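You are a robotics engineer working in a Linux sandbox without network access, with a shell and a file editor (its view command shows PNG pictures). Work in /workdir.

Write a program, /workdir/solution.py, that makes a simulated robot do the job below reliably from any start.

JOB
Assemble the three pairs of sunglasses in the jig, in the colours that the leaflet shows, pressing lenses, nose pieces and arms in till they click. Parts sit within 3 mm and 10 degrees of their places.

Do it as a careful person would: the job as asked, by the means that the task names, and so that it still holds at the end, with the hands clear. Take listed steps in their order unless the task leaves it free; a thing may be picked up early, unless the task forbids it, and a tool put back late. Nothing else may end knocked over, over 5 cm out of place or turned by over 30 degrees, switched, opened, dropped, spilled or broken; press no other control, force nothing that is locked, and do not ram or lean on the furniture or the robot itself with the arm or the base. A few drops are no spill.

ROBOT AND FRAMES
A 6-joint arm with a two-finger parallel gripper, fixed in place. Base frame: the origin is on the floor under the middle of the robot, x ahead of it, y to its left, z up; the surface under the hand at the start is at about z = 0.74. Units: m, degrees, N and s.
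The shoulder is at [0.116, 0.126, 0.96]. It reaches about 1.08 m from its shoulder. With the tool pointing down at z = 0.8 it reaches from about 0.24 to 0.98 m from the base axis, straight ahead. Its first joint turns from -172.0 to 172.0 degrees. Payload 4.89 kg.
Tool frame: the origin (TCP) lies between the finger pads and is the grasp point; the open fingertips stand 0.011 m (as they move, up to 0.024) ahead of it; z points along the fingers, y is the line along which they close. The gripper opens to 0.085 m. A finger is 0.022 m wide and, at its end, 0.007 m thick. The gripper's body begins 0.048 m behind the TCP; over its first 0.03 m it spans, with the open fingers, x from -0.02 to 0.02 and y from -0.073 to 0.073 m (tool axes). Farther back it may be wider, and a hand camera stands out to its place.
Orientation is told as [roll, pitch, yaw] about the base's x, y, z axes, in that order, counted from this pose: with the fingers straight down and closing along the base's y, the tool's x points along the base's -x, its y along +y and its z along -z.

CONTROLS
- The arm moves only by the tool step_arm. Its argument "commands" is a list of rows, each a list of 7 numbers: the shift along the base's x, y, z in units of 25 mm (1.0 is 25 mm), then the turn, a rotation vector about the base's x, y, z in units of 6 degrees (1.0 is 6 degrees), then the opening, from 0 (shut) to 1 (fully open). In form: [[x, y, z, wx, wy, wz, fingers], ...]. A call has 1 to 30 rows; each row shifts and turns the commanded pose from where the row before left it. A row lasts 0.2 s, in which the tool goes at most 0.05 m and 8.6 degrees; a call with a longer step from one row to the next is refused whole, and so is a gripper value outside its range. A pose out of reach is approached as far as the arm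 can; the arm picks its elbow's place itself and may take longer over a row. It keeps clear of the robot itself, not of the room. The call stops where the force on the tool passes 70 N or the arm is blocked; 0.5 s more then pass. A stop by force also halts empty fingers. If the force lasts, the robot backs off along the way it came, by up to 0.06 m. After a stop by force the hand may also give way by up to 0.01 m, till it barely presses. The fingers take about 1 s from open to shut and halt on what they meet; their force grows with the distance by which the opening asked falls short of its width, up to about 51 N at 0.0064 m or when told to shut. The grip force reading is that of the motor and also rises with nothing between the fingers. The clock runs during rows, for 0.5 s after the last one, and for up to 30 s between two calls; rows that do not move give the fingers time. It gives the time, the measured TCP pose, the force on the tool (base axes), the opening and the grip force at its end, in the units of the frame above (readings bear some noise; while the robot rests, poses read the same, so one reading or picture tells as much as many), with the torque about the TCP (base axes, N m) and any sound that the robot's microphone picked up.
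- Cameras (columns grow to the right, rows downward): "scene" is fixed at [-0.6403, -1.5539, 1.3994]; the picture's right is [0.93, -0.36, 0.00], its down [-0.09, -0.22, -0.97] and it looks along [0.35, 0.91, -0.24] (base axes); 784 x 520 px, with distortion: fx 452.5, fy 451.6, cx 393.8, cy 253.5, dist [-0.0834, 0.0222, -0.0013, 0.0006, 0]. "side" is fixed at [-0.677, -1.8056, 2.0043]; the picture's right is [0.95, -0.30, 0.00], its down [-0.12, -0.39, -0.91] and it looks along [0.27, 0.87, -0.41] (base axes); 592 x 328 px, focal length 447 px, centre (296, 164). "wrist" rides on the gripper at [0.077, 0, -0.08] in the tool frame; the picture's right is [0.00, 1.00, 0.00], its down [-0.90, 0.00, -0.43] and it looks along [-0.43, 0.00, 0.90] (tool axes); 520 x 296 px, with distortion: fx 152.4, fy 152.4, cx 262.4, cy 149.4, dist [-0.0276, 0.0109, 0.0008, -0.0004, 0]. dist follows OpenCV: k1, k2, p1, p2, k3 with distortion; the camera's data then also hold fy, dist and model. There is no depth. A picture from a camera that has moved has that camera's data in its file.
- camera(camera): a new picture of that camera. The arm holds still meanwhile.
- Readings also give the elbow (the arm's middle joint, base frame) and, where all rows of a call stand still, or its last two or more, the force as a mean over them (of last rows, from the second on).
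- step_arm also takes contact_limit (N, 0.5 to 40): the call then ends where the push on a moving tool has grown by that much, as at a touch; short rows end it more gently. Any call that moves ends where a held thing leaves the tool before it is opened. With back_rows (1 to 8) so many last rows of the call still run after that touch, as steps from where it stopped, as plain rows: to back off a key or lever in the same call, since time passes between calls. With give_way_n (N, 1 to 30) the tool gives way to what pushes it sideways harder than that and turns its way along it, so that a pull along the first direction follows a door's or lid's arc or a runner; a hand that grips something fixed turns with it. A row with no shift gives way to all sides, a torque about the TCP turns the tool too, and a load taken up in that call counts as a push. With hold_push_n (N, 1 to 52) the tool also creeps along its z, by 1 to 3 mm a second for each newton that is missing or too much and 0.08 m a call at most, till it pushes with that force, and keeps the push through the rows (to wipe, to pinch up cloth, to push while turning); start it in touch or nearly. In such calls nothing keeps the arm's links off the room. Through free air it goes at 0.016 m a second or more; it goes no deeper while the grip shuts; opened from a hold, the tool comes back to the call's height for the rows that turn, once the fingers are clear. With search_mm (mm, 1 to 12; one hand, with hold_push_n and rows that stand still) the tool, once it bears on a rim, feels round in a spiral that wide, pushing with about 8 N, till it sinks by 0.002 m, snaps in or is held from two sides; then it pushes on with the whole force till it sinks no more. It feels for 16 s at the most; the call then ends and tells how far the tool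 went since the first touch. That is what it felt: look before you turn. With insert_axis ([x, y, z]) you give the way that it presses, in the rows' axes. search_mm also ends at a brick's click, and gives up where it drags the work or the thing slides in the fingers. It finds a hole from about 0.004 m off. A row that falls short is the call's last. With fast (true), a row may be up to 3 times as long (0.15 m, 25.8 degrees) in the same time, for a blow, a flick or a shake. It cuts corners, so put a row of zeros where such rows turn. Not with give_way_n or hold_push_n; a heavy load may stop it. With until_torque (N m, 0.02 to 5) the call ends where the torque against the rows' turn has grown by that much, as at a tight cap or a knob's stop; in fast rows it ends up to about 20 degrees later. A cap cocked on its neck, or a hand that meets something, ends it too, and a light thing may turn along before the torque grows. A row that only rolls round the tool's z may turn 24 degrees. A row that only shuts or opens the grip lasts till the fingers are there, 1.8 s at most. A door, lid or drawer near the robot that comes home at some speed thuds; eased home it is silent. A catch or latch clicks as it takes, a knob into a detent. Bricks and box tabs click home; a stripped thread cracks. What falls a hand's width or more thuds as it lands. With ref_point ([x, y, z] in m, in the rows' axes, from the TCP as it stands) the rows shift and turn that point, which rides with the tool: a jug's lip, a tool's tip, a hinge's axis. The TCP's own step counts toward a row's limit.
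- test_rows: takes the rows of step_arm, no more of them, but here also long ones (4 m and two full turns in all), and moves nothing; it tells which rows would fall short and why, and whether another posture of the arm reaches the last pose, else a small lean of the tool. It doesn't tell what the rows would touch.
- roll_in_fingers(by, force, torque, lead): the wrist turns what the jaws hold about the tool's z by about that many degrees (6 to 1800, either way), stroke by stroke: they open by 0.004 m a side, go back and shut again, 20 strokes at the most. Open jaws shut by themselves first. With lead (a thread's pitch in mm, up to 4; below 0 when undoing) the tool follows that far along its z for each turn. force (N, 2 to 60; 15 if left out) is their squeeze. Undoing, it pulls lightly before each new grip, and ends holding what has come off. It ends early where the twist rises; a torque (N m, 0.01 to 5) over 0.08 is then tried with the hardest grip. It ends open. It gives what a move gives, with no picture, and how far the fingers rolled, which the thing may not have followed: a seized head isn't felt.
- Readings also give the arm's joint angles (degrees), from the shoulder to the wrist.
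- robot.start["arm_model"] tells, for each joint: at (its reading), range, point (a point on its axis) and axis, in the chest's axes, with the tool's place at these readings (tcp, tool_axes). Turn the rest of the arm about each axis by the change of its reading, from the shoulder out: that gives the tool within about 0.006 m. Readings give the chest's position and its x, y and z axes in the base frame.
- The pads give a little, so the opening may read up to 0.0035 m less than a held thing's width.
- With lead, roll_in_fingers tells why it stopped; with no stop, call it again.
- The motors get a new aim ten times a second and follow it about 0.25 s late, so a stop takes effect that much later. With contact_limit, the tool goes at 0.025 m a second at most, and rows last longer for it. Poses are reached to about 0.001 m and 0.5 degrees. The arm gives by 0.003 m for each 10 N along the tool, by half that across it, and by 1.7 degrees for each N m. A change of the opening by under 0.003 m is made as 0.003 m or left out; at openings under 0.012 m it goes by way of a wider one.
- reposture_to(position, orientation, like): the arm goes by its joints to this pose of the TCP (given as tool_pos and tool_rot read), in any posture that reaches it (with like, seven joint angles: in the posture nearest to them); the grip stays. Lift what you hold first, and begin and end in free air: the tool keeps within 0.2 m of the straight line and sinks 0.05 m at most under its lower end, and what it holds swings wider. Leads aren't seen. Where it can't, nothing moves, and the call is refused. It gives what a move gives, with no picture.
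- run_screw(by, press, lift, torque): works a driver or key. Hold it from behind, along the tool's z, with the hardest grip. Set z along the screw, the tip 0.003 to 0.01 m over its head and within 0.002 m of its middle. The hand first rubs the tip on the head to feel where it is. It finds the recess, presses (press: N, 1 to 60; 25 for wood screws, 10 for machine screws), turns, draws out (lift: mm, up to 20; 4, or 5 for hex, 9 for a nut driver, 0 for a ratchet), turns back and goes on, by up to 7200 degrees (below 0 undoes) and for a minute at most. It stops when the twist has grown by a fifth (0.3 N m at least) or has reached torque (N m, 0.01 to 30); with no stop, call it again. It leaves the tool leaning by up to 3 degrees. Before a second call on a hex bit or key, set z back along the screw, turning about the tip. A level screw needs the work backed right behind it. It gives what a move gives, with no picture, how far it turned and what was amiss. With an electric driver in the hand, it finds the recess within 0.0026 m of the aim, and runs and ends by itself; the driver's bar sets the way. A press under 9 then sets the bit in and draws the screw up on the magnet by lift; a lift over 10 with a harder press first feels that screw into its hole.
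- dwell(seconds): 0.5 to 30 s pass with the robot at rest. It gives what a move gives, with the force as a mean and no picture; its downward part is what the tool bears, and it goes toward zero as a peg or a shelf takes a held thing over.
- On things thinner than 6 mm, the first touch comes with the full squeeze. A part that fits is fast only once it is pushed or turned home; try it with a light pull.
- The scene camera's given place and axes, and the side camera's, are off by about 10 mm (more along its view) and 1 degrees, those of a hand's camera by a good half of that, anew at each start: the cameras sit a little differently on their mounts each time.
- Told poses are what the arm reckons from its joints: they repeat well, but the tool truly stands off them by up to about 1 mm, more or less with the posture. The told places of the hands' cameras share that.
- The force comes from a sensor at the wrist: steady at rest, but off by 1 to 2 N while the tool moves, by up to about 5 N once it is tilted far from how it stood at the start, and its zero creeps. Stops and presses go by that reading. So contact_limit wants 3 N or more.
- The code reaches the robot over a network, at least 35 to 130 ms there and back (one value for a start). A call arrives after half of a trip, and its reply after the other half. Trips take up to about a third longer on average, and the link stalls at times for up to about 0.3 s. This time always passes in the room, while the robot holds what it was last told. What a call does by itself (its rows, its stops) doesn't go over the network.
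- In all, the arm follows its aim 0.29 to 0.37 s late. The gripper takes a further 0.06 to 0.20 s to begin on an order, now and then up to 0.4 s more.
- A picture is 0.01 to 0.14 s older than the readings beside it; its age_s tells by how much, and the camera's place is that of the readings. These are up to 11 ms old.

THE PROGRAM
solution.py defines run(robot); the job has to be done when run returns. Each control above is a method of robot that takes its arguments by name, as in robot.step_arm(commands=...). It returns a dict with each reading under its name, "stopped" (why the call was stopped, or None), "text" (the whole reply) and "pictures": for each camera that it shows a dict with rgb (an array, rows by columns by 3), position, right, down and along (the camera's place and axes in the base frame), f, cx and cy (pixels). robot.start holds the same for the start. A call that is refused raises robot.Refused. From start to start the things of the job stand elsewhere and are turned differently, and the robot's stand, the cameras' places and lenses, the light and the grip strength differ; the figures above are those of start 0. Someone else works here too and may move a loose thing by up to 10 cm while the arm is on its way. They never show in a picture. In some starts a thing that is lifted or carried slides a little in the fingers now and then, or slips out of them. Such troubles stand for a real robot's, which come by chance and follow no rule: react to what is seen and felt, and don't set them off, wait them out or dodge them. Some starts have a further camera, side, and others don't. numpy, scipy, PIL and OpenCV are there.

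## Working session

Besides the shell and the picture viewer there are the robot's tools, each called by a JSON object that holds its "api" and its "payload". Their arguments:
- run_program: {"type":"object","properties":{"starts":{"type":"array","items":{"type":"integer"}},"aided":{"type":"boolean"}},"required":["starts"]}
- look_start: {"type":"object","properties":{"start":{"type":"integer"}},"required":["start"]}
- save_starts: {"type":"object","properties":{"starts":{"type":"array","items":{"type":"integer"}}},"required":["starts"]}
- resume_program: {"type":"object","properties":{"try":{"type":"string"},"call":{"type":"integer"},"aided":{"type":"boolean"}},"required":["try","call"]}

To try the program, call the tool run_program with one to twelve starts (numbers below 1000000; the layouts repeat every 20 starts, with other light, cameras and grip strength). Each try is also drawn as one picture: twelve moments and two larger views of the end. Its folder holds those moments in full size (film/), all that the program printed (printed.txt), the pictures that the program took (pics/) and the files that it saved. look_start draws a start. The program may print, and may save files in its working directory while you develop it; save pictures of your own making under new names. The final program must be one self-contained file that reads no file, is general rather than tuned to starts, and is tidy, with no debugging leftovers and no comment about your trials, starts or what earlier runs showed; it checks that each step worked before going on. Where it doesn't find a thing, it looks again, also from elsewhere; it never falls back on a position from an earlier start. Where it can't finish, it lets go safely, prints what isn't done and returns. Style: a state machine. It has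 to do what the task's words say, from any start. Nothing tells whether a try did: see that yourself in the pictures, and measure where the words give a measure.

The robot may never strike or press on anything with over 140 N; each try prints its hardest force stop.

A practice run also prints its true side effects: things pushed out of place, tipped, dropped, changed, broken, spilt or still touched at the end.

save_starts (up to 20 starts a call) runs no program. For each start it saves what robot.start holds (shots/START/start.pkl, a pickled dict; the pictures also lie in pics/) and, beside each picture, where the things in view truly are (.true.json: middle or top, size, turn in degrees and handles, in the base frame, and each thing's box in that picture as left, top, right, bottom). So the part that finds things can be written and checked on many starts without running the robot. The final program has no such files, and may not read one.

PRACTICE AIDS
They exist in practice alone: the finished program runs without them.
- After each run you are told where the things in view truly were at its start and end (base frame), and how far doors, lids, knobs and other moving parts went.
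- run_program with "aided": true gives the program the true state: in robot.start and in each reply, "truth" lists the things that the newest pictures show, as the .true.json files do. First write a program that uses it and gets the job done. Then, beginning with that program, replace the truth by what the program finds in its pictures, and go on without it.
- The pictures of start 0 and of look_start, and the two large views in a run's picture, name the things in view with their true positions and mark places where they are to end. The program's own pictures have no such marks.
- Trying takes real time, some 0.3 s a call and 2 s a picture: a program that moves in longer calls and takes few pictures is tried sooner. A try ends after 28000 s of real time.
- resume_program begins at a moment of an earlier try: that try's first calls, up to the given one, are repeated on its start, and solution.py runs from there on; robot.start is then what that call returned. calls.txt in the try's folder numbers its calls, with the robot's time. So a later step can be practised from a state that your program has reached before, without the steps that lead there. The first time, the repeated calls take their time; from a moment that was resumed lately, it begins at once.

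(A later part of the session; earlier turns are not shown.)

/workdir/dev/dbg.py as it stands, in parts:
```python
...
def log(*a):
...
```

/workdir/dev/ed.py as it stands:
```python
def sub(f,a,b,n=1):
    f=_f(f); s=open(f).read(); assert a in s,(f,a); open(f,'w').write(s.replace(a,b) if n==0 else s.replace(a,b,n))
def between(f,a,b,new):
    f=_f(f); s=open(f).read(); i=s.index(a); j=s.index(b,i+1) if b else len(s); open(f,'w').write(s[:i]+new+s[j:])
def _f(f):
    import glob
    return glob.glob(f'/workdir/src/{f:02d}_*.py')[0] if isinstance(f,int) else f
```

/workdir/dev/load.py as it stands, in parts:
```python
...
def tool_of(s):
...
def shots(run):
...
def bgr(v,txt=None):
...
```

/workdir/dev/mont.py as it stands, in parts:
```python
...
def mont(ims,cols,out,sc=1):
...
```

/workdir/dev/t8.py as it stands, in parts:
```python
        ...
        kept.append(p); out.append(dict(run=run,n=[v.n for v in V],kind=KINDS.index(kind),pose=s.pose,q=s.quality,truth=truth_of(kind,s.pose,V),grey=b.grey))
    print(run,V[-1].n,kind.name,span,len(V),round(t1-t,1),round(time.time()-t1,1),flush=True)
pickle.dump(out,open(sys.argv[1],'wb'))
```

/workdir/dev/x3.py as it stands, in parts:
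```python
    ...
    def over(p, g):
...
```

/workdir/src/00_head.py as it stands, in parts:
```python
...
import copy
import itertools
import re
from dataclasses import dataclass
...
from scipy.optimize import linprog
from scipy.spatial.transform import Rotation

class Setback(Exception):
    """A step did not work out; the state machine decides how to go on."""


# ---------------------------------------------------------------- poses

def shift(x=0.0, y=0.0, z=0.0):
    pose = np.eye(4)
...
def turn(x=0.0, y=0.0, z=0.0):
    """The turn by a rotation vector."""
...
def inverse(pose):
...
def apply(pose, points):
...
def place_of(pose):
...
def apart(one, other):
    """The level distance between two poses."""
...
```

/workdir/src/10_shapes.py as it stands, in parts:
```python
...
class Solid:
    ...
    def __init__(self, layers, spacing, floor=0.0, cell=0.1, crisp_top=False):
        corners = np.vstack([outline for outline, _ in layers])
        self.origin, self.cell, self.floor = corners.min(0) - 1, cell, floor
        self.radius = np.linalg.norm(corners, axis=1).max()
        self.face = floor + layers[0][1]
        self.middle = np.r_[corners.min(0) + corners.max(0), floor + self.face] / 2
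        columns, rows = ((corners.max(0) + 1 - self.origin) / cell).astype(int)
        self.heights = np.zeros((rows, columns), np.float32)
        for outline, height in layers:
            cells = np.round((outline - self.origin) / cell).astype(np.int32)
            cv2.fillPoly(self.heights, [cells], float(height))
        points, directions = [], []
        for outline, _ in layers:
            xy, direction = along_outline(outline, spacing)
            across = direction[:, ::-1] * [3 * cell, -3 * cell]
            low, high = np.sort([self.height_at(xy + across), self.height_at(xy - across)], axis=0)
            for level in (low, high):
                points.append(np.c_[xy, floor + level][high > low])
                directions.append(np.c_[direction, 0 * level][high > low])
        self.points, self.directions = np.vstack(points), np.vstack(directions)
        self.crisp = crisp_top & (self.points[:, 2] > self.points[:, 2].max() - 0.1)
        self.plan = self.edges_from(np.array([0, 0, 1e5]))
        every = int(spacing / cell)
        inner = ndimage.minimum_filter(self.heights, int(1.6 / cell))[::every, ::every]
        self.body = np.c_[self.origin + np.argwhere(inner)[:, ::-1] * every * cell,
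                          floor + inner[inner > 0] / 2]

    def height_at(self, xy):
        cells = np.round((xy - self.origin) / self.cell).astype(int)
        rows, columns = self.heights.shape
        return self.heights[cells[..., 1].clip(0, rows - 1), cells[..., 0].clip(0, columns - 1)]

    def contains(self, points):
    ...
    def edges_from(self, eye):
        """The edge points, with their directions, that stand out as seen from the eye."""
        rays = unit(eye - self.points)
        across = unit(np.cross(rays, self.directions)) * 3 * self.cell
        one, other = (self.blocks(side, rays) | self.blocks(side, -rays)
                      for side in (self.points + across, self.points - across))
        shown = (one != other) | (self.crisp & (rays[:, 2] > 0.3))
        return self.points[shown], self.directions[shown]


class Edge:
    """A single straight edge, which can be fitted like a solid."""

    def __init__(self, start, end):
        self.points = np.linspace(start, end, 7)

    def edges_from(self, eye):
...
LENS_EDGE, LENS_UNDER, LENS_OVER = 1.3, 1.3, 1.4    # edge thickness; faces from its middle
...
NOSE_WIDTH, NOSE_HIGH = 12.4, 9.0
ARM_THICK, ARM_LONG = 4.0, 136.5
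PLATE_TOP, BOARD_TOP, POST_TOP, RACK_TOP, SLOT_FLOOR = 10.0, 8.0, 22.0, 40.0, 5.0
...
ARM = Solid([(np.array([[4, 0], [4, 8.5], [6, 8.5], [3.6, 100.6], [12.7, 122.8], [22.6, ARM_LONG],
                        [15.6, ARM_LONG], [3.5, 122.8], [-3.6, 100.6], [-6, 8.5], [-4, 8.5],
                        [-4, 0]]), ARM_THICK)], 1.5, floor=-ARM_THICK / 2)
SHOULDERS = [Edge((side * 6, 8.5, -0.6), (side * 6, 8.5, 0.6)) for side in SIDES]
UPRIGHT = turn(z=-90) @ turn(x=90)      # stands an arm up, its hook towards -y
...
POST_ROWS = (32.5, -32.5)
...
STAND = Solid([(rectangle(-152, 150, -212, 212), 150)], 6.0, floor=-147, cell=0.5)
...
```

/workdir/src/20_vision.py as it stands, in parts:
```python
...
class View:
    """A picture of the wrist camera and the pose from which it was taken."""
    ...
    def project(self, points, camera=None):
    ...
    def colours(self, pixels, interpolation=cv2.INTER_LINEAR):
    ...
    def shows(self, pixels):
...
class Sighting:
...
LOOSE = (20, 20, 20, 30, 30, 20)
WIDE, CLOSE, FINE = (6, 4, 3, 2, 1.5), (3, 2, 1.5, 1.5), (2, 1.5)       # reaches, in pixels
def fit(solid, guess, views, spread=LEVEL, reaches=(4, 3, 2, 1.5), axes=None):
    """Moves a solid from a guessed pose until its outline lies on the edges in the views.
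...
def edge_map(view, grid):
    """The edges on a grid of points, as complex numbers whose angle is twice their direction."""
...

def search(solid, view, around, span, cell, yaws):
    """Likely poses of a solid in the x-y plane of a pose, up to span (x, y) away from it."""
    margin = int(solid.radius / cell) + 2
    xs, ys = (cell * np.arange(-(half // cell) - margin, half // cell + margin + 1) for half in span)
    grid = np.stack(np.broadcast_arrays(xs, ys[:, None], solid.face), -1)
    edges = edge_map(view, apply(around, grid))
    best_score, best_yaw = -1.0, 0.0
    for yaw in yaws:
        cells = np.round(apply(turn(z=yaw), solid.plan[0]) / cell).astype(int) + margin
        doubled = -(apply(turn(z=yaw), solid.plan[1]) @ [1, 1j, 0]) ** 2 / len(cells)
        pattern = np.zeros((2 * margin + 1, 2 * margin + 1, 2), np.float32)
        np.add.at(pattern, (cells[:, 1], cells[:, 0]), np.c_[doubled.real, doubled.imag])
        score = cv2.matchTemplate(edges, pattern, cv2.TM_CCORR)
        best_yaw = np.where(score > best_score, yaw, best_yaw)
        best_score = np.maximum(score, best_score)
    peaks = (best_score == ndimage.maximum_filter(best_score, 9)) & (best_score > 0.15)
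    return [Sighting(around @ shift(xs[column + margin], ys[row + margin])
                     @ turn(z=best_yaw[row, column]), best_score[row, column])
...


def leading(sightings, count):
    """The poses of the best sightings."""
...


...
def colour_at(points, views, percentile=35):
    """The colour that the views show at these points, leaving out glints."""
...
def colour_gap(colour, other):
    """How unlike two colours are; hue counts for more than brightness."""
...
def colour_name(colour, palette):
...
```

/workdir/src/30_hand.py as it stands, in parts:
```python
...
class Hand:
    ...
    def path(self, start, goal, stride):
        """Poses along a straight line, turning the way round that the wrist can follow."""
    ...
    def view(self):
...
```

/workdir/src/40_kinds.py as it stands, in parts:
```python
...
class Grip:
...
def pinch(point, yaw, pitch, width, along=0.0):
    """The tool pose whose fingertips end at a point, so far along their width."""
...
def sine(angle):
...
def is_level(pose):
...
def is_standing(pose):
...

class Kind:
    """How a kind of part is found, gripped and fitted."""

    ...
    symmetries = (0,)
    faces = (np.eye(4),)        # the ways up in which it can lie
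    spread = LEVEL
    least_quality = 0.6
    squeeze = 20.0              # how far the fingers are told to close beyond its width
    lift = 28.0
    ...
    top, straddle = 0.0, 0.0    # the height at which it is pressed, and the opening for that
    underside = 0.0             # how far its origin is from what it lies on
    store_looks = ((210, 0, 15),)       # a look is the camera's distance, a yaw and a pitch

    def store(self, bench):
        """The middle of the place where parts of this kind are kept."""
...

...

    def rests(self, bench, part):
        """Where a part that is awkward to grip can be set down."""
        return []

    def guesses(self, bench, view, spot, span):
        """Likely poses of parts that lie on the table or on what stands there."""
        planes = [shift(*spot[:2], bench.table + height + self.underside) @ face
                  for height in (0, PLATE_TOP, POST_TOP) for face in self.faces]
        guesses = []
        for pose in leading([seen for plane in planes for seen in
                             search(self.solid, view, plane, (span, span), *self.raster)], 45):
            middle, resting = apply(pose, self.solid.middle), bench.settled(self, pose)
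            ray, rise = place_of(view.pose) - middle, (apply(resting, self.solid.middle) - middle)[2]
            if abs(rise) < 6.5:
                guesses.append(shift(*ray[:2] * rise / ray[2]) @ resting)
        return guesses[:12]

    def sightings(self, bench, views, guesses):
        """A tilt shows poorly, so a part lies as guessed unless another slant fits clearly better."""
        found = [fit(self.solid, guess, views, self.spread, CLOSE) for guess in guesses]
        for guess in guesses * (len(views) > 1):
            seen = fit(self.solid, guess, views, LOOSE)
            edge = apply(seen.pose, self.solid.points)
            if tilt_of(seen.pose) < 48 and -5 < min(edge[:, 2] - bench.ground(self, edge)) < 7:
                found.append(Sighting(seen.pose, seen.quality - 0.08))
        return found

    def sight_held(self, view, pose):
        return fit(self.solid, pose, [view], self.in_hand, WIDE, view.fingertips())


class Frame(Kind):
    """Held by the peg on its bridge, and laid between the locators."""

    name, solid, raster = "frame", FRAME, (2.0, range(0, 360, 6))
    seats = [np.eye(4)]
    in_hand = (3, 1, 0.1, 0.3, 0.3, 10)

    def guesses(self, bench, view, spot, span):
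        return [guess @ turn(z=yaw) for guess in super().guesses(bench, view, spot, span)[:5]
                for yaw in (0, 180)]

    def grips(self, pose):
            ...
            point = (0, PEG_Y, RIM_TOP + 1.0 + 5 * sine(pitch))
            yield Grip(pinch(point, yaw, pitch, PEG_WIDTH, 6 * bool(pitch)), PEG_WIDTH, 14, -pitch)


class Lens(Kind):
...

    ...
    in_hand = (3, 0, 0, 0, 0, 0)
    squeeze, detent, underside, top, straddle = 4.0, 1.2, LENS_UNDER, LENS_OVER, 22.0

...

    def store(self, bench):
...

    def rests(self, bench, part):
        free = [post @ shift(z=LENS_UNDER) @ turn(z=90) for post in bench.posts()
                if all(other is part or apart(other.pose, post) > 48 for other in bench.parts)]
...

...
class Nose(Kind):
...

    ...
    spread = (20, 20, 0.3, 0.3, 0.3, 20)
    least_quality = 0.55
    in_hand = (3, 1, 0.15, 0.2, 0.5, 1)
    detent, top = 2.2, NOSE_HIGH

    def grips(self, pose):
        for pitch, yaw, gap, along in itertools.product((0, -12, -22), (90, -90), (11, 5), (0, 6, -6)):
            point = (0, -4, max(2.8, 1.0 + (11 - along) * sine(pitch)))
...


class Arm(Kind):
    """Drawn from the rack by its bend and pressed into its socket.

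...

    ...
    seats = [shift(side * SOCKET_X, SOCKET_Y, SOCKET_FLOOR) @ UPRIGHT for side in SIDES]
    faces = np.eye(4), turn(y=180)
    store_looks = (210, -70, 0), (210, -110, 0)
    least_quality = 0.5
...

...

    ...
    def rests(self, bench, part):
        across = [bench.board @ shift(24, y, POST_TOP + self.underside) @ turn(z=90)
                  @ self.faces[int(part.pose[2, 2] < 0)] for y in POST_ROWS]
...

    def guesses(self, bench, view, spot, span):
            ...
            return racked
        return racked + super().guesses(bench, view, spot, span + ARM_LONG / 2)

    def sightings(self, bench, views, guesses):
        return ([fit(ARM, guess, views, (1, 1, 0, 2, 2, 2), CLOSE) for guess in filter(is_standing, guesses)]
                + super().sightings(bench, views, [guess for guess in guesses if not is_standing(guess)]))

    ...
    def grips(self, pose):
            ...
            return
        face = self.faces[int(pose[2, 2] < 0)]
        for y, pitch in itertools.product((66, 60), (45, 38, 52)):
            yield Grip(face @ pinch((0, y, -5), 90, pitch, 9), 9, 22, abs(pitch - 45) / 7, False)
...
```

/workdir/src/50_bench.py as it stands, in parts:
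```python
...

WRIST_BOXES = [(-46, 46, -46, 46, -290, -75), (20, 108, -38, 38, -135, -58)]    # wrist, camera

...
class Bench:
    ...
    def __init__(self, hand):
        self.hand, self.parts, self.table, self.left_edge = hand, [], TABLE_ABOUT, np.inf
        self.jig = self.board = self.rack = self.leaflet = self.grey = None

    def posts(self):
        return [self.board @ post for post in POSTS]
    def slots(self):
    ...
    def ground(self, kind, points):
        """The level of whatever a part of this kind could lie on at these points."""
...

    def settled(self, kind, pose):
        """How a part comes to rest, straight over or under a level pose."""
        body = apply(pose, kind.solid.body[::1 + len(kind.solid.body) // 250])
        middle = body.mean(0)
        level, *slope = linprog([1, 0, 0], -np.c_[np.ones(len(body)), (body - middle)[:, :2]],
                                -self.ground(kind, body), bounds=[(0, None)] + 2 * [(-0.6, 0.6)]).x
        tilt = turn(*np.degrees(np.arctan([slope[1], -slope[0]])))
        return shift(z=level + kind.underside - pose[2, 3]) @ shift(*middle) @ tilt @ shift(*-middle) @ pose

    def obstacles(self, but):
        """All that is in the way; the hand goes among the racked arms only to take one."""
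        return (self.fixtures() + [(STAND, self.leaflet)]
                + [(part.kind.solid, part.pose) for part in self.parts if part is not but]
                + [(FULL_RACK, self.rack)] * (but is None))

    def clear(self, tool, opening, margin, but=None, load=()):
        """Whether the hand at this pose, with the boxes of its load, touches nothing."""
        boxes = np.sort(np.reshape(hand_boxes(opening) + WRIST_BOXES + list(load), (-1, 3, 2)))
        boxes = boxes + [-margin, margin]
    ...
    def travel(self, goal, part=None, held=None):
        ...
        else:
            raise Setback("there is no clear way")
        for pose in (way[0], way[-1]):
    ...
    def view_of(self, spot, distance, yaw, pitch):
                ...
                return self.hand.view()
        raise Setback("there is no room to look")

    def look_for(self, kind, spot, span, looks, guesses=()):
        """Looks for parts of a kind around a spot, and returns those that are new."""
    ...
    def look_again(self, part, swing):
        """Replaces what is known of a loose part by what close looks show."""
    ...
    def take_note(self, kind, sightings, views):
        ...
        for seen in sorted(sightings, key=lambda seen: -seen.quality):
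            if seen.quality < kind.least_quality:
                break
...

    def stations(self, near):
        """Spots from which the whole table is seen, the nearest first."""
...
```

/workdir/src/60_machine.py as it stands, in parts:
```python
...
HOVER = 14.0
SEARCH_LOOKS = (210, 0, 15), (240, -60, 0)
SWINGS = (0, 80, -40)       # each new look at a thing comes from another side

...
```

```bash
cd /workdir && sleep 200; ls -la dev/ph*.pkl; wc -l /tmp/a.log
cat > dev/t9.py <<'E'
from looks import *
import collections
D=sum((pickle.load(open(f,'rb')) for f in glob.glob('dev/ph?.pkl')),[])
rows=collections.defaultdict(list); S=None; run=None
for d in D:
    if d['run']!=run: run=d['run']; S=shots(run)
    kind=KINDS[d['kind']]; V=[View(S[k]['pic'],tool_of(S[k]),S[k]['opening']*1000,S[k]['corr']) for k in d['n']]
    qs=[fit(kind.solid,d['pose'],[v],(1e-3,0,0,0,0,0),(1.5,)).quality for v in V]
    body=apply(d['pose'],kind.solid.body)
    shade=min((colour_at(body,[v],kind.unlit_share) for v in V),key=sum)/d['grey']
    pal=kind.palette or {'':(.6,.6,.6)}; nm=colour_name(shade,pal); gap=colour_gap(shade,pal[nm])
    C=np.vstack([v.colours(v.project(body))[v.shows(v.project(body))] for v in V])/d['grey']
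    r=np.log((C+.03)/(np.array(pal[nm])+.03)); g=np.linalg.norm(r-.6*r.mean(1,keepdims=True),axis=1); hue=np.linalg.norm(r-r.mean(1,keepdims=True),axis=1)
    real=d['truth'][0]<5
    d.update(qs=qs,shade=shade,gap=gap,nm=nm,real=real,g80=np.percentile(g,80) if len(g) else 9,h80=np.percentile(hue,80) if len(g) else 9)
    rows[kind.name,bool(is_standing(d['pose'])),len(V)>1,nm,bool(real)].append([d['q'],min(qs),gap,d['g80'],d['h80']])
pickle.dump(D,open('dev/phf.pkl','wb'))
for k in sorted(rows):
    a=np.array(rows[k]); print(k,len(a),*[f"{n}{np.percentile(a[:,i],[0,10,50,90,100])}".replace('0.','.') for i,n in enumerate(('q','qmin','gap','g80','h80'))])
E
python dev/t9.py
```

```text
-rw-r--r-- 1 agent agent 75350 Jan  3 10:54 dev/ph2.pkl
161 /tmp/a.log
('arm', True, True, 'black', True) 38 q[.62 .67 .77 .8  .81] qmin[.52 .57 .74 .79 .81] gap[.17 .22 .39 .48 .59] g80[.58 .63 .75 .89 .97] h80[.35 .43 .52 .65 .73]
('arm', True, True, 'red', True) 25 q[.67 .73 .77 .81 .83] qmin[.6  .65 .74 .8  .82] gap[.09 .11 .2  .25 .39] g80[.4  .44 .54 .73 .92] h80[.32 .35 .42 .54 .66]
('arm', True, True, 'white', True) 26 q[.6  .61 .7  .77 .79] qmin[.49 .55 .64 .74 .78] gap[.18 .19 .27 .39 .48] g80[.28 .29 .34 .41 .45] h80[.17 .18 .22 .3  .32]
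('frame', False, False, 'black', False) 9 q[.45 .5  .55 .56 .57] qmin[.46 .5  .55 .57 .57] gap[.1  .11 .26 .4  .44] g80[.61 .75 .83 .98 1.  ] h80[.1  .1  .12 .12 .12]
('frame', False, False, 'black', True) 32 q[.8  .82 .91 .97 .98] qmin[.8  .81 .91 .97 .98] gap[.04 .05 .2  .33 .45] g80[.27 .29 .7  1.02 1.06] h80[.08 .09 .09 .1  .12]
('frame', False, False, 'red', False) 3 q[.47 .48 .51 .8  .87] qmin[.47 .48 .52 .8  .87] gap[.12 .14 .21 .21 .21] g80[.46 .57 .99 1.08 1.1 ] h80[.35 .45 .83 .83 .83]
('frame', False, False, 'red', True) 28 q[.55 .74 .88 .92 .93] qmin[.55 .74 .87 .92 .93] gap[.12 .15 .27 .39 .55] g80[.36 .4  .56 .78 .85] h80[.31 .33 .45 .54 .57]
('frame', False, False, 'white', False) 13 q[.47 .47 .53 .55 .57] qmin[.47 .47 .54 .56 .57] gap[.18 .25 .31 .35 .39] g80[.25 .29 .36 .39 .43] h80[.13 .13 .13 .14 .14]
('frame', False, False, 'white', True) 13 q[.8  .91 .96 .98 .98] qmin[.8  .91 .96 .98 .98] gap[.02 .03 .07 .26 .46] g80[.14 .15 .2  .35 .64] h80[.03 .03 .05 .07 .09]
('lens', False, True, 'blue', False) 2 q[.72 .72 .72 .72 .72] qmin[.78 .78 .78 .78 .78] gap[.32 .33 .34 .36 .36] g80[.79 .79 .8  .8  .8 ] h80[.65 .65 .65 .66 .66]
('lens', False, True, 'blue', True) 22 q[.67 .7  .81 .93 .95] qmin[.57 .58 .78 .92 .94] gap[.01 .07 .2  .32 .41] g80[.15 .24 .29 .75 1.06] h80[.12 .19 .22 .58 .82]
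('lens', False, True, 'brown', False) 1 q[.46 .46 .46 .46 .46] qmin[.49 .49 .49 .49 .49] gap[.39 .39 .39 .39 .39] g80[.43 .43 .43 .43 .43] h80[.33 .33 .33 .33 .33]
('lens', False, True, 'brown', True) 22 q[.7  .72 .79 .87 .95] qmin[.56 .64 .78 .83 .9 ] gap[.1  .17 .37 .47 .62] g80[.2  .21 .38 .49 1.06] h80[.14 .18 .25 .39 .67]
('lens', False, True, 'green', True) 8 q[.84 .87 .9  .93 .93] qmin[.7  .76 .84 .91 .92] gap[.09 .11 .16 .22 .23] g80[.1  .14 .2  .47 .99] h80[.06 .08 .14 .23 .37]
('nose piece', False, False, '', False) 15 q[.45 .45 .48 .57 .62] qmin[.44 .45 .48 .58 .63] gap[.12 .15 .34 .99 1.59] g80[.27 .32 .54 1.13 1.99] h80[.01 .04 .27 1.09 1.57]
('nose piece', False, False, '', True) 5 q[.53 .54 .66 .88 .9 ] qmin[.53 .54 .67 .88 .89] gap[.04 .11 .24 .32 .36] g80[.16 .23 .35 .44 .46] h80[.03 .03 .03 .1  .11]
('nose piece', False, True, '', True) 15 q[.78 .79 .83 .88 .89] qmin[.7  .73 .78 .81 .87] gap[.03 .04 .08 .15 .66] g80[.25 .26 .34 .55 .59] h80[.01 .02 .02 .03 .08]
```

```bash
cd /workdir && python - <<'E'
import sys; sys.path.insert(0,'dev')
from ed import *
sub(10,'''    def height_at(self, xy):''','''    def beyond(self, y):
        """The same solid, with only the edges beyond a y showing."""
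        part, kept = copy.copy(self), self.points[:, 1] > y
        part.points, part.directions = self.points[kept], self.directions[kept]
        part.crisp = self.crisp[kept]
        return part

    def height_at(self, xy):''')
sub(10,"SHOULDERS = ","RACKED_ARM = ARM.beyond(RACK_TOP)\nSHOULDERS = ")
sub(40,"[fit(ARM, guess, views, (1, 1, 0, 2, 2, 2), CLOSE)","[fit(RACKED_ARM, guess, views, (0.2, 0.2, 0, 2, 2, 2), CLOSE)")
E
sed -i 's/^    print(run,V/    pickle.dump(out,open(sys.argv[1],"wb")); print(run,V/' dev/t8.py
(python dev/t8.py dev/ph1.pkl 027_start0 > /tmp/a.log 2>&1 &) ; timeout 570 python dev/t8.py dev/ph2.pkl 021_start2 021_start9 > /tmp/b.log 2>&1; wc -l /tmp/a.log /tmp/b.log
```

```text
  184 /tmp/a.log
  221 /tmp/b.log
  405 total
```

```bash
cd /workdir && for i in $(seq 55); do pgrep -f t8.py >/dev/null || break; sleep 10; done; wc -l /tmp/a.log; python dev/t9.py | grep -v "frame\|lens" | sed 's/  */ /g'
```

```text
186 /tmp/a.log
('arm', False, False, 'black', False) 42 q[.47 .5 .56 .64 .69] qmin[.46 .5 .56 .64 .69] gap[.08 .12 .29 .49 .67] g80[.15 .28 .53 .84 1. ] h80[.09 .11 .13 .25 .34]
('arm', False, False, 'black', True) 1 q[.88 .88 .88 .88 .88] qmin[.88 .88 .88 .88 .88] gap[.3 .3 .3 .3 .3] g80[.34 .34 .34 .34 .34] h80[.12 .12 .12 .12 .12]
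('arm', False, False, 'red', False) 25 q[.45 .5 .59 .89 .91] qmin[.45 .48 .59 .89 .91] gap[.07 .12 .34 .41 .45] g80[.27 .29 .5 .81 1.27] h80[.19 .23 .44 .62 .84]
('arm', False, False, 'white', False) 142 q[.45 .47 .56 .67 .84] qmin[.44 .47 .56 .67 .84] gap[.01 .09 .28 .43 .54] g80[.06 .17 .33 .46 .6 ] h80[.02 .03 .14 .27 .56]
('arm', False, True, 'black', False) 68 q[.45 .46 .52 .59 .62] qmin[.23 .3 .48 .54 .61] gap[.06 .11 .31 .49 .61] g80[.65 .69 .84 1.02 1.13] h80[.1 .1 .12 .33 .42]
('arm', False, True, 'black', True) 3 q[.81 .83 .87 .9 .9 ] qmin[.64 .68 .82 .87 .88] gap[.13 .13 .15 .15 .16] g80[.4 .44 .57 .89 .97] h80[.14 .14 .16 .16 .16]
('arm', False, True, 'red', False) 35 q[.45 .46 .5 .55 .65] qmin[. .08 .37 .45 .48] gap[.05 .1 .21 .41 .52] g80[.54 .66 1.1 1.19 1.23] h80[.42 .52 .83 .86 .9 ]
('arm', False, True, 'red', True) 32 q[.67 .72 .79 .84 .88] qmin[.62 .65 .77 .86 .89] gap[.3 .34 .39 .46 .53] g80[.47 .48 .63 .93 1.04] h80[.4 .41 .48 .57 .75]
('arm', False, True, 'white', False) 131 q[.45 .46 .5 .56 .61] qmin[.23 .36 .47 .52 .6 ] gap[.02 .11 .33 .43 .51] g80[.13 .18 .31 .43 .68] h80[.03 .1 .14 .19 .59]
('arm', False, True, 'white', True) 1 q[.46 .46 .46 .46 .46] qmin[.44 .44 .44 .44 .44] gap[.19 .19 .19 .19 .19] g80[.24 .24 .24 .24 .24] h80[.12 .12 .12 .12 .12]
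('arm', True, False, 'red', False) 5 q[.49 .5 .55 .61 .63] qmin[.53 .54 .58 .71 .72] gap[.47 .56 .72 .96 1.09] g80[.88 .91 1.02 1.13 1.19] h80[.57 .58 .62 .79 .85]
('arm', True, True, 'black', True) 57 q[.62 .68 .79 .95 .98] qmin[.52 .58 .73 .79 .81] gap[.17 .2 .38 .48 .59] g80[.57 .61 .71 .89 1.02] h80[.33 .41 .51 .64 .76]
('arm', True, True, 'red', False) 4 q[.46 .47 .51 .54 .54] qmin[.37 .38 .42 .44 .44] gap[.51 .52 .6 .92 1.03] g80[1.11 1.12 1.15 1.16 1.16] h80[.84 .85 .88 .89 .9 ]
('arm', True, True, 'red', True) 41 q[.67 .74 .8 .95 .98] qmin[.59 .65 .73 .8 .82] gap[.09 .1 .2 .24 .39] g80[.37 .43 .54 .74 .92] h80[.32 .35 .42 .54 .66]
('arm', True, True, 'white', True) 47 q[.6 .62 .75 .92 .95] qmin[.49 .56 .67 .75 .8 ] gap[.13 .18 .26 .37 .48] g80[.24 .28 .33 .4 .45] h80[.12 .16 .22 .29 .32]
('nose piece', False, False, '', False) 96 q[.45 .45 .5 .59 .66] qmin[.44 .46 .51 .59 .65] gap[.07 .12 .35 .71 1.81] g80[.19 .25 .48 .83 2.13] h80[.01 .02 .12 .67 1.87]
('nose piece', False, False, '', True) 11 q[.53 .53 .85 .9 .95] qmin[.53 .53 .85 .89 .95] gap[.02 .04 .24 .36 .5 ] g80[.16 .16 .41 .46 .52] h80[.03 .03 .03 .11 .11]
('nose piece', False, True, '', False) 84 q[.45 .46 .49 .55 .68] qmin[.34 .4 .46 .52 .66] gap[.04 .12 .33 .69 1.79] g80[.15 .29 .51 .74 1.9 ] h80[.02 .03 .13 .59 1.71]
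('nose piece', False, True, '', True) 67 q[.72 .79 .86 .9 .92] qmin[.7 .75 .81 .87 .89] gap[.01 .03 .1 .22 .66] g80[.25 .29 .41 .53 .59] h80[.01 .02 .02 .04 .08]
```

```bash
cd /workdir && rm dev/ph*.pkl && cat > dev/t7.py <<'E'
from load import *
S=shots('027_start0'); 
last={}
for n,s in enumerate(S):
    for t in s['truth'] or []:
        if 'arm' in t['name'] and t['centre'][2]<0.8 and s['opening']>.08: last.setdefault((t['name'],tuple(t['centre']),t['yaw'],t['tilt']),[]).append(n)
for k,v in last.items(): print(k,v[0],v[-1],len(v))
k=[k for k in last if 'white' in k[0]][0]; c=np.array(k[1])*1000
best=sorted(last[k],key=lambda n:np.linalg.norm(np.array(S[n]['pic']['position'])*1000-c))[:24:4]
ims=[]
for n in best:
    s=S[n]; v=View(s['pic'],tool_of(s),s['opening']*1000,s['corr']); u=v.project(c)
    ims.append(cv2.getRectSubPix(bgr(v,' '),(180,150),tuple(map(float,u))))
mont(ims,3,'v/a.png',2)
E
python dev/t7.py
```

```text
('red arm', (0.679, 0.001, 0.749), 88.0, 95) 141 221 65
('black arm', (0.62, -0.144, 0.757), -44.0, 90) 151 161 6
('white arm', (0.672, -0.564, 0.768), -12.0, 102) 160 498 132
('black arm', (0.62, -0.143, 0.757), -43.0, 90) 166 191 26
('black arm', (0.656, -0.315, 0.764), 2.0, 90) 193 221 29
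('black arm', (0.656, -0.315, 0.764), 3.0, 90) 223 507 281
('red arm', (0.655, -0.332, 0.769), -179.0, 91) 223 507 281
```

View /workdir/v/a.png

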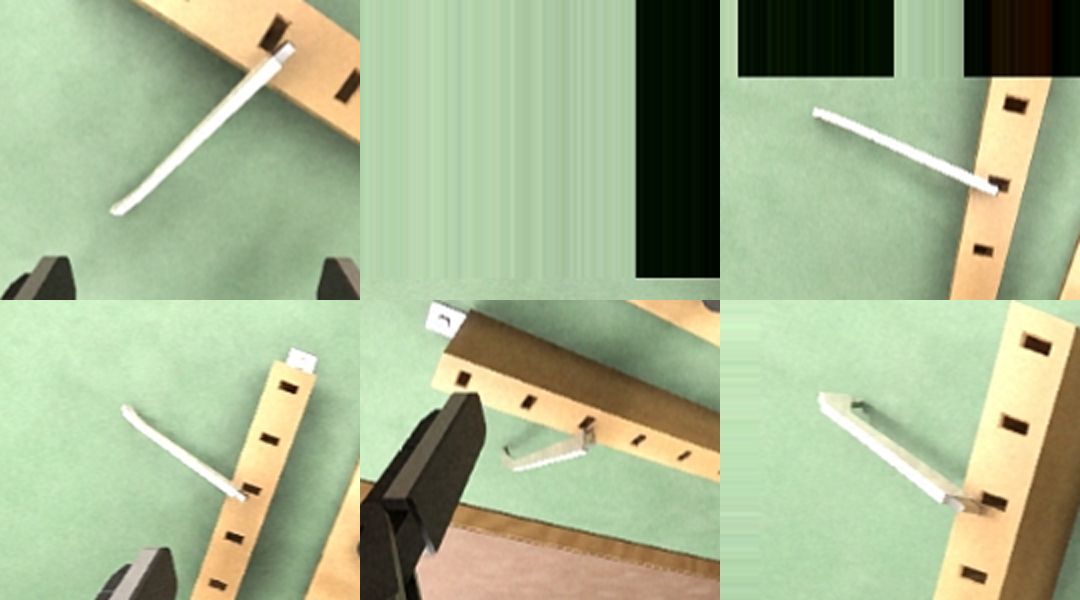

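```bash
cd /workdir && python - <<'E'
import sys; sys.path.insert(0,'dev')
from ed import *
sub(0,"import itertools\n","import functools\nimport itertools\n")
sub(0,"from scipy.spatial.transform","from scipy.spatial.distance import cdist\nfrom scipy.spatial.transform")
sub(10,"        self.plan = self.edges_from(np.array([0, 0, 1e5]))\n","")
sub(10,'''        return self.points[shown], self.directions[shown]

''','''        return self.points[shown], self.directions[shown]

    @functools.cache
    def plan(self, roll):
        """Its edges as seen from above, around its middle, when it is rolled about its y."""
        points, directions = self.edges_from(apply(turn(y=-roll), [0, 0, 1e5]))
        return apply(turn(y=roll), points - self.middle), apply(turn(y=roll), directions)

''')
between(20,"def search(","def leading",'''def search(solid, view, around, span, cell, yaws, roll=0):
    """Likely poses of a solid in the x-y plane of a pose, up to span (x, y) away from it."""
    points, directions = solid.plan(roll)
    margin = int(np.linalg.norm(points[:, :2], axis=1).max() / cell) + 2
    xs, ys = (cell * np.arange(-(half // cell) - margin, half // cell + margin + 1) for half in span)
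    grid = np.stack(np.broadcast_arrays(xs, ys[:, None], solid.face), -1)
    edges = edge_map(view, apply(around, grid))
    best_score, best_yaw = -1.0, 0.0
    for yaw in yaws:
        cells = np.round(apply(turn(z=yaw), points) / cell).astype(int) + margin
        doubled = -(apply(turn(z=yaw), directions) @ [1, 1j, 0]) ** 2 / len(cells)
        pattern = np.zeros((2 * margin + 1, 2 * margin + 1, 2), np.float32)
        np.add.at(pattern, (cells[:, 1], cells[:, 0]), np.c_[doubled.real, doubled.imag])
        score = cv2.matchTemplate(edges, pattern, cv2.TM_CCORR)
        best_yaw = np.where(score > best_score, yaw, best_yaw)
        best_score = np.maximum(score, best_score)
    peaks = (best_score == ndimage.maximum_filter(best_score, 9)) & (best_score > 0.15)
    centred = shift(*-apply(turn(y=roll), solid.middle)[:2]) @ turn(y=roll)
    return [Sighting(around @ shift(xs[column + margin], ys[row + margin])
                     @ turn(z=best_yaw[row, column]) @ centred, best_score[row, column])
            for row, column in np.argwhere(peaks)]


''')
# kinds
sub(40,'''class Kind:''','''def is_on_edge(pose):
    return abs(pose[2, 0]) > 0.7


class Kind:''')
sub(40,"    faces = (np.eye(4),)        # the ways up in which it can lie\n","    rolls = (0,)                # the ways up in which it can lie, as turns about its y\n")
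sub(40,"    least_quality = 0.6\n","    least_quality = 0.68\n")
sub(40,"    underside = 0.0             # how far its origin is from what it lies on\n","    bulge = 0.0                 # how far its underside stands out beyond its edges\n")
between(40,'''    def rests(self, bench, part):
        """Where''',"    def sight_held",'''    def rests(self, bench, part):
        """Where a part that is awkward to grip can be set down; one on edge is made to tip over."""
        lie = np.eye(4)
        if is_on_edge(part.pose):
            lie = shift(z=12) @ turn(y=-48 * np.sign(part.pose[2, 0]))
        return [bench.jig @ shift(x, y) @ turn(z=yaw) @ lie @ shift(*-self.solid.middle[:2])
                for x in (-100, 20) for y in (220, 320, 420) for yaw in range(0, 360, 90)]

    def edge_grips(self, pose, ys):
        """Grips across the two faces of a part that stands on its edge."""
        width = self.solid.face - self.solid.floor
        for (rank, y), yaw in itertools.product(enumerate(ys), (90, -90)):
            upright = shift(0, y, self.solid.middle[2]) @ turn(y=90 * np.sign(pose[2, 0]))
            yield Grip(upright @ pinch((0, 0, -1), yaw, 0, width), width, width + 14, rank, False, True)

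    def guesses(self, bench, view, spot, span):
        """Likely poses of parts that lie on the table or on what stands there."""
        guesses = []
        for roll, height in itertools.product(self.rolls, (PLATE_TOP / 2, POST_TOP)):
            plane = shift(*spot[:2], bench.table + height)
            found = []
            for pose in leading(search(self.solid, view, plane, (span, span), *self.raster, roll), 12):
                middle, resting = apply(pose, self.solid.middle), bench.settled(self, pose)
                ray, rise = place_of(view.pose) - middle, (apply(resting, self.solid.middle) - middle)[2]
                if -12 < rise < 22:
                    found.append(bench.settled(self, shift(*ray * rise / ray[2]) @ pose))
            guesses += found[:9 // len(self.rolls) + 1]
        return guesses

    def sightings(self, bench, views, guesses):
        """A tilt shows poorly, so a part lies as guessed unless another slant fits clearly better."""
        found = [fit(self.solid, guess, views, self.spread, CLOSE) for guess in guesses]
        for guess in guesses * (len(views) > 1):
            seen = fit(self.solid, guess, views, LOOSE)
            edge = apply(seen.pose, self.solid.points)
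            if seen.pose[2, :3] @ guess[2, :3] > 0.7 and -5 < min(edge[:, 2] - bench.ground(self, edge)) < 7:
                found.append(Sighting(seen.pose, seen.quality - 0.08))
        return found

''')
sub(40,'''        return [guess @ turn(z=yaw) for guess in super().guesses(bench, view, spot, span)[:5]
                for yaw in (0, 180)]''','''        return [guess @ turn(z=yaw) for guess in super().guesses(bench, view, spot, span)
                for yaw in (0, 180)]''')
sub(40,"PEG_WIDTH, 14, -pitch)","PEG_WIDTH, 14, -pitch,\n                       is_level(pose))")
sub(40,"squeeze, detent, underside, top, straddle = 4.0, 1.2, LENS_UNDER, LENS_OVER, 22.0","squeeze, detent, top, straddle = 4.0, 1.2, LENS_OVER, 22.0\n    bulge, least_quality = LENS_UNDER - LENS_EDGE / 2, 0.6")
between(40,"        free = [post @","    def guesses",'''        return [post @ shift(z=LENS_UNDER) @ turn(z=90) for post in bench.posts()]

''')
sub(40,"    least_quality = 0.55\n","    rolls = 0, 90\n")
between(40,'''        for pitch, yaw, gap, along in itertools.product((0, -12, -22)''',"class Arm",'''        if is_on_edge(pose):
            yield from self.edge_grips(pose, [-4])
            return
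        for pitch, yaw, gap, along in itertools.product((0, -12, -22), (90, -90), (11, 5), (0, 6, -6)):
            point = (0, -4, max(2.8, 1.0 + (11 - along) * sine(pitch)))
            yield Grip(pinch(point, yaw, pitch, NOSE_WIDTH, along), NOSE_WIDTH, NOSE_WIDTH + gap,
                       point[2] - pitch + (11 - gap) / 3 + abs(along) / 2, is_level(pose) and not pitch)


''')
sub(40,"    faces = np.eye(4), turn(y=180)\n","    rolls = 0, 180, 90, -90\n")
sub(40,"    least_quality = 0.5\n    lift, detent, underside = 50.0, 2.5, ARM_THICK / 2","    lift, detent = 50.0, 2.5")
between(40,"        across = [bench.board","    def guesses",'''        if is_on_edge(part.pose):
            return super().rests(bench, part)
        across = [bench.board @ shift(24, y, POST_TOP + ARM_THICK / 2) @ turn(z=90)
                  @ turn(y=180 * (part.pose[2, 2] < 0)) for y in POST_ROWS]
        there = any(abs(pose - part.pose)[:3, :3].max() < 0.3 and apart(pose, part.pose) < 15
                    for pose in across)
        return bench.slots() if there else across

''')
sub(40,"span + ARM_LONG / 2)","span)")
sub(40,'''        face = self.faces[int(pose[2, 2] < 0)]
''','''        if is_on_edge(pose):
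            yield from self.edge_grips(pose, (62, 48, 76, 34, 90, 20))
            return
        face = turn(y=180 * (pose[2, 2] < 0))
''')
# bench
between(50,"    def settled","    def obstacles",'''    def settled(self, kind, pose):
        """How a part comes to rest, straight over or under a pose."""
        solid = kind.solid
        skin = np.vstack([solid.points, solid.body * [1, 1, 0] + [0, 0, solid.floor - kind.bulge]])
        skin, middle = apply(pose, skin[::1 + len(skin) // 400]), apply(pose, solid.body.mean(0))
        rise, *slope = linprog([1, 0, 0], -np.c_[np.ones(len(skin)), (skin - middle)[:, :2]],
                               skin[:, 2] - self.ground(kind, skin),
                               bounds=[(None, None)] + 2 * [(-0.6, 0.6)]).x
        tilt = turn(*np.degrees(np.arctan([slope[1], -slope[0]])))
        return shift(z=rise) @ shift(*middle) @ tilt @ shift(*-middle) @ pose

    def vacant(self, part, pose):
        """Whether a part could lie at a pose without coming near another."""
        body = apply(pose, part.kind.solid.body)[:, :2]
        return all(cdist(body, apply(other.pose, other.kind.solid.body)[:, :2]).min() > 6
                   for other in self.parts if other is not part)

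''')
sub(50,"        self.jig = self.board = self.rack = self.leaflet = self.grey = None\n","        self.jig = self.board = self.rack = self.leaflet = self.grey = None\n        self.lenience = 0.0     # how much less clearly than usual a part may show\n")
sub(50,"if seen.quality < kind.least_quality:","if seen.quality < kind.least_quality - self.lenience:")
between(50,"    def stations",None,'''    def rounds(self, kind, near):
        """The spots and looks of a search: where the part is expected, then all over the table."""
        spots = [apply(self.jig, [x, y, 0]) for x in (-150, 20, 190, 310) for y in range(-500, 700, 180)]
        spots = [spot for spot in spots if spot[1] < self.left_edge
                 and not STAND.contains(apply(inverse(self.leaflet), spot + [-60, 0, 5]))]
        spots.sort(key=lambda spot: np.linalg.norm(spot - (kind.store(self) if near is None else near)))
        first = [(near, SEARCH_LOOKS[::-1])] * (near is not None) + [(kind.store(self), kind.store_looks)]
        return first + [(spot, [look]) for look in SEARCH_LOOKS for spot in spots]

    def seek(self, kind, enough, swing, near=None):
        """Searches until enough parts of a kind are known, checking each new one from close by."""
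        rounds = self.rounds(kind, near)
        while rounds and not enough():
            spot, looks = rounds.pop(0)
            try:
                for part in self.look_for(kind, spot, 130, np.add(looks, (0, swing, 0))):
                    if not part.sure:
                        self.look_again(part, swing)
            except NoRoom:
                continue
''')
sub(50,"WRIST_BOXES =","SEARCH_LOOKS = (210, 0, 15), (240, -60, 0)\nWRIST_BOXES =")
sub(50,'raise Setback("there is no clear way")','raise NoRoom("there is no clear way")')
sub(50,'raise Setback("there is no room to look")','raise NoRoom("there is no room to look")')
sub(0,'''how to go on."""
''','''how to go on."""


class NoRoom(Setback):
    """A move was not begun, as the hand would not get through."""
''')
sub(60,"SEARCH_LOOKS = (210, 0, 15), (240, -60, 0)\n","")
E
grep -n "sure\|frames" src/*.py
```

```text
src/50_bench.py:13:    sure: bool              # it has been seen from several sides
src/50_bench.py:51:                if is_level(part.pose) and (part.fitted or part.sure and part.kind is not kind)]:
src/50_bench.py:169:                    if not part.sure:
src/60_machine.py:47:        self.tasks, self.frames, self.false_starts = [], {}, 0
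src/60_machine.py:131:                 and (task.kind is FRAMES or task.nest in self.frames)]
src/60_machine.py:146:                     or [part for part in bench.parts if part.kind is kind and not part.sure])
src/60_machine.py:160:            part.sure &= part.fitted or part.kind is not kind
src/60_machine.py:165:        frame = self.frames.get(self.task.nest)
src/60_machine.py:189:        """There is no room to grip the part: makes sure of what is in the way, and turns to others."""
src/60_machine.py:230:        """Measures how the part sits in the fingers; how far an arm hangs down is felt."""
src/60_machine.py:278:        grey, frame = self.bench.grey, self.frames[self.task.nest]
src/60_machine.py:282:        """Holds the part over its seat, and measures both in one picture."""
src/60_machine.py:283:        hand, kind, frame = self.hand, self.part.kind, self.frames.get(self.task.nest)
src/60_machine.py:325:            frame, plate = self.frames[self.task.nest], self.bench.table + PLATE_TOP
src/60_machine.py:399:            self.frames[self.task.nest], goal = part, seen.pose
```

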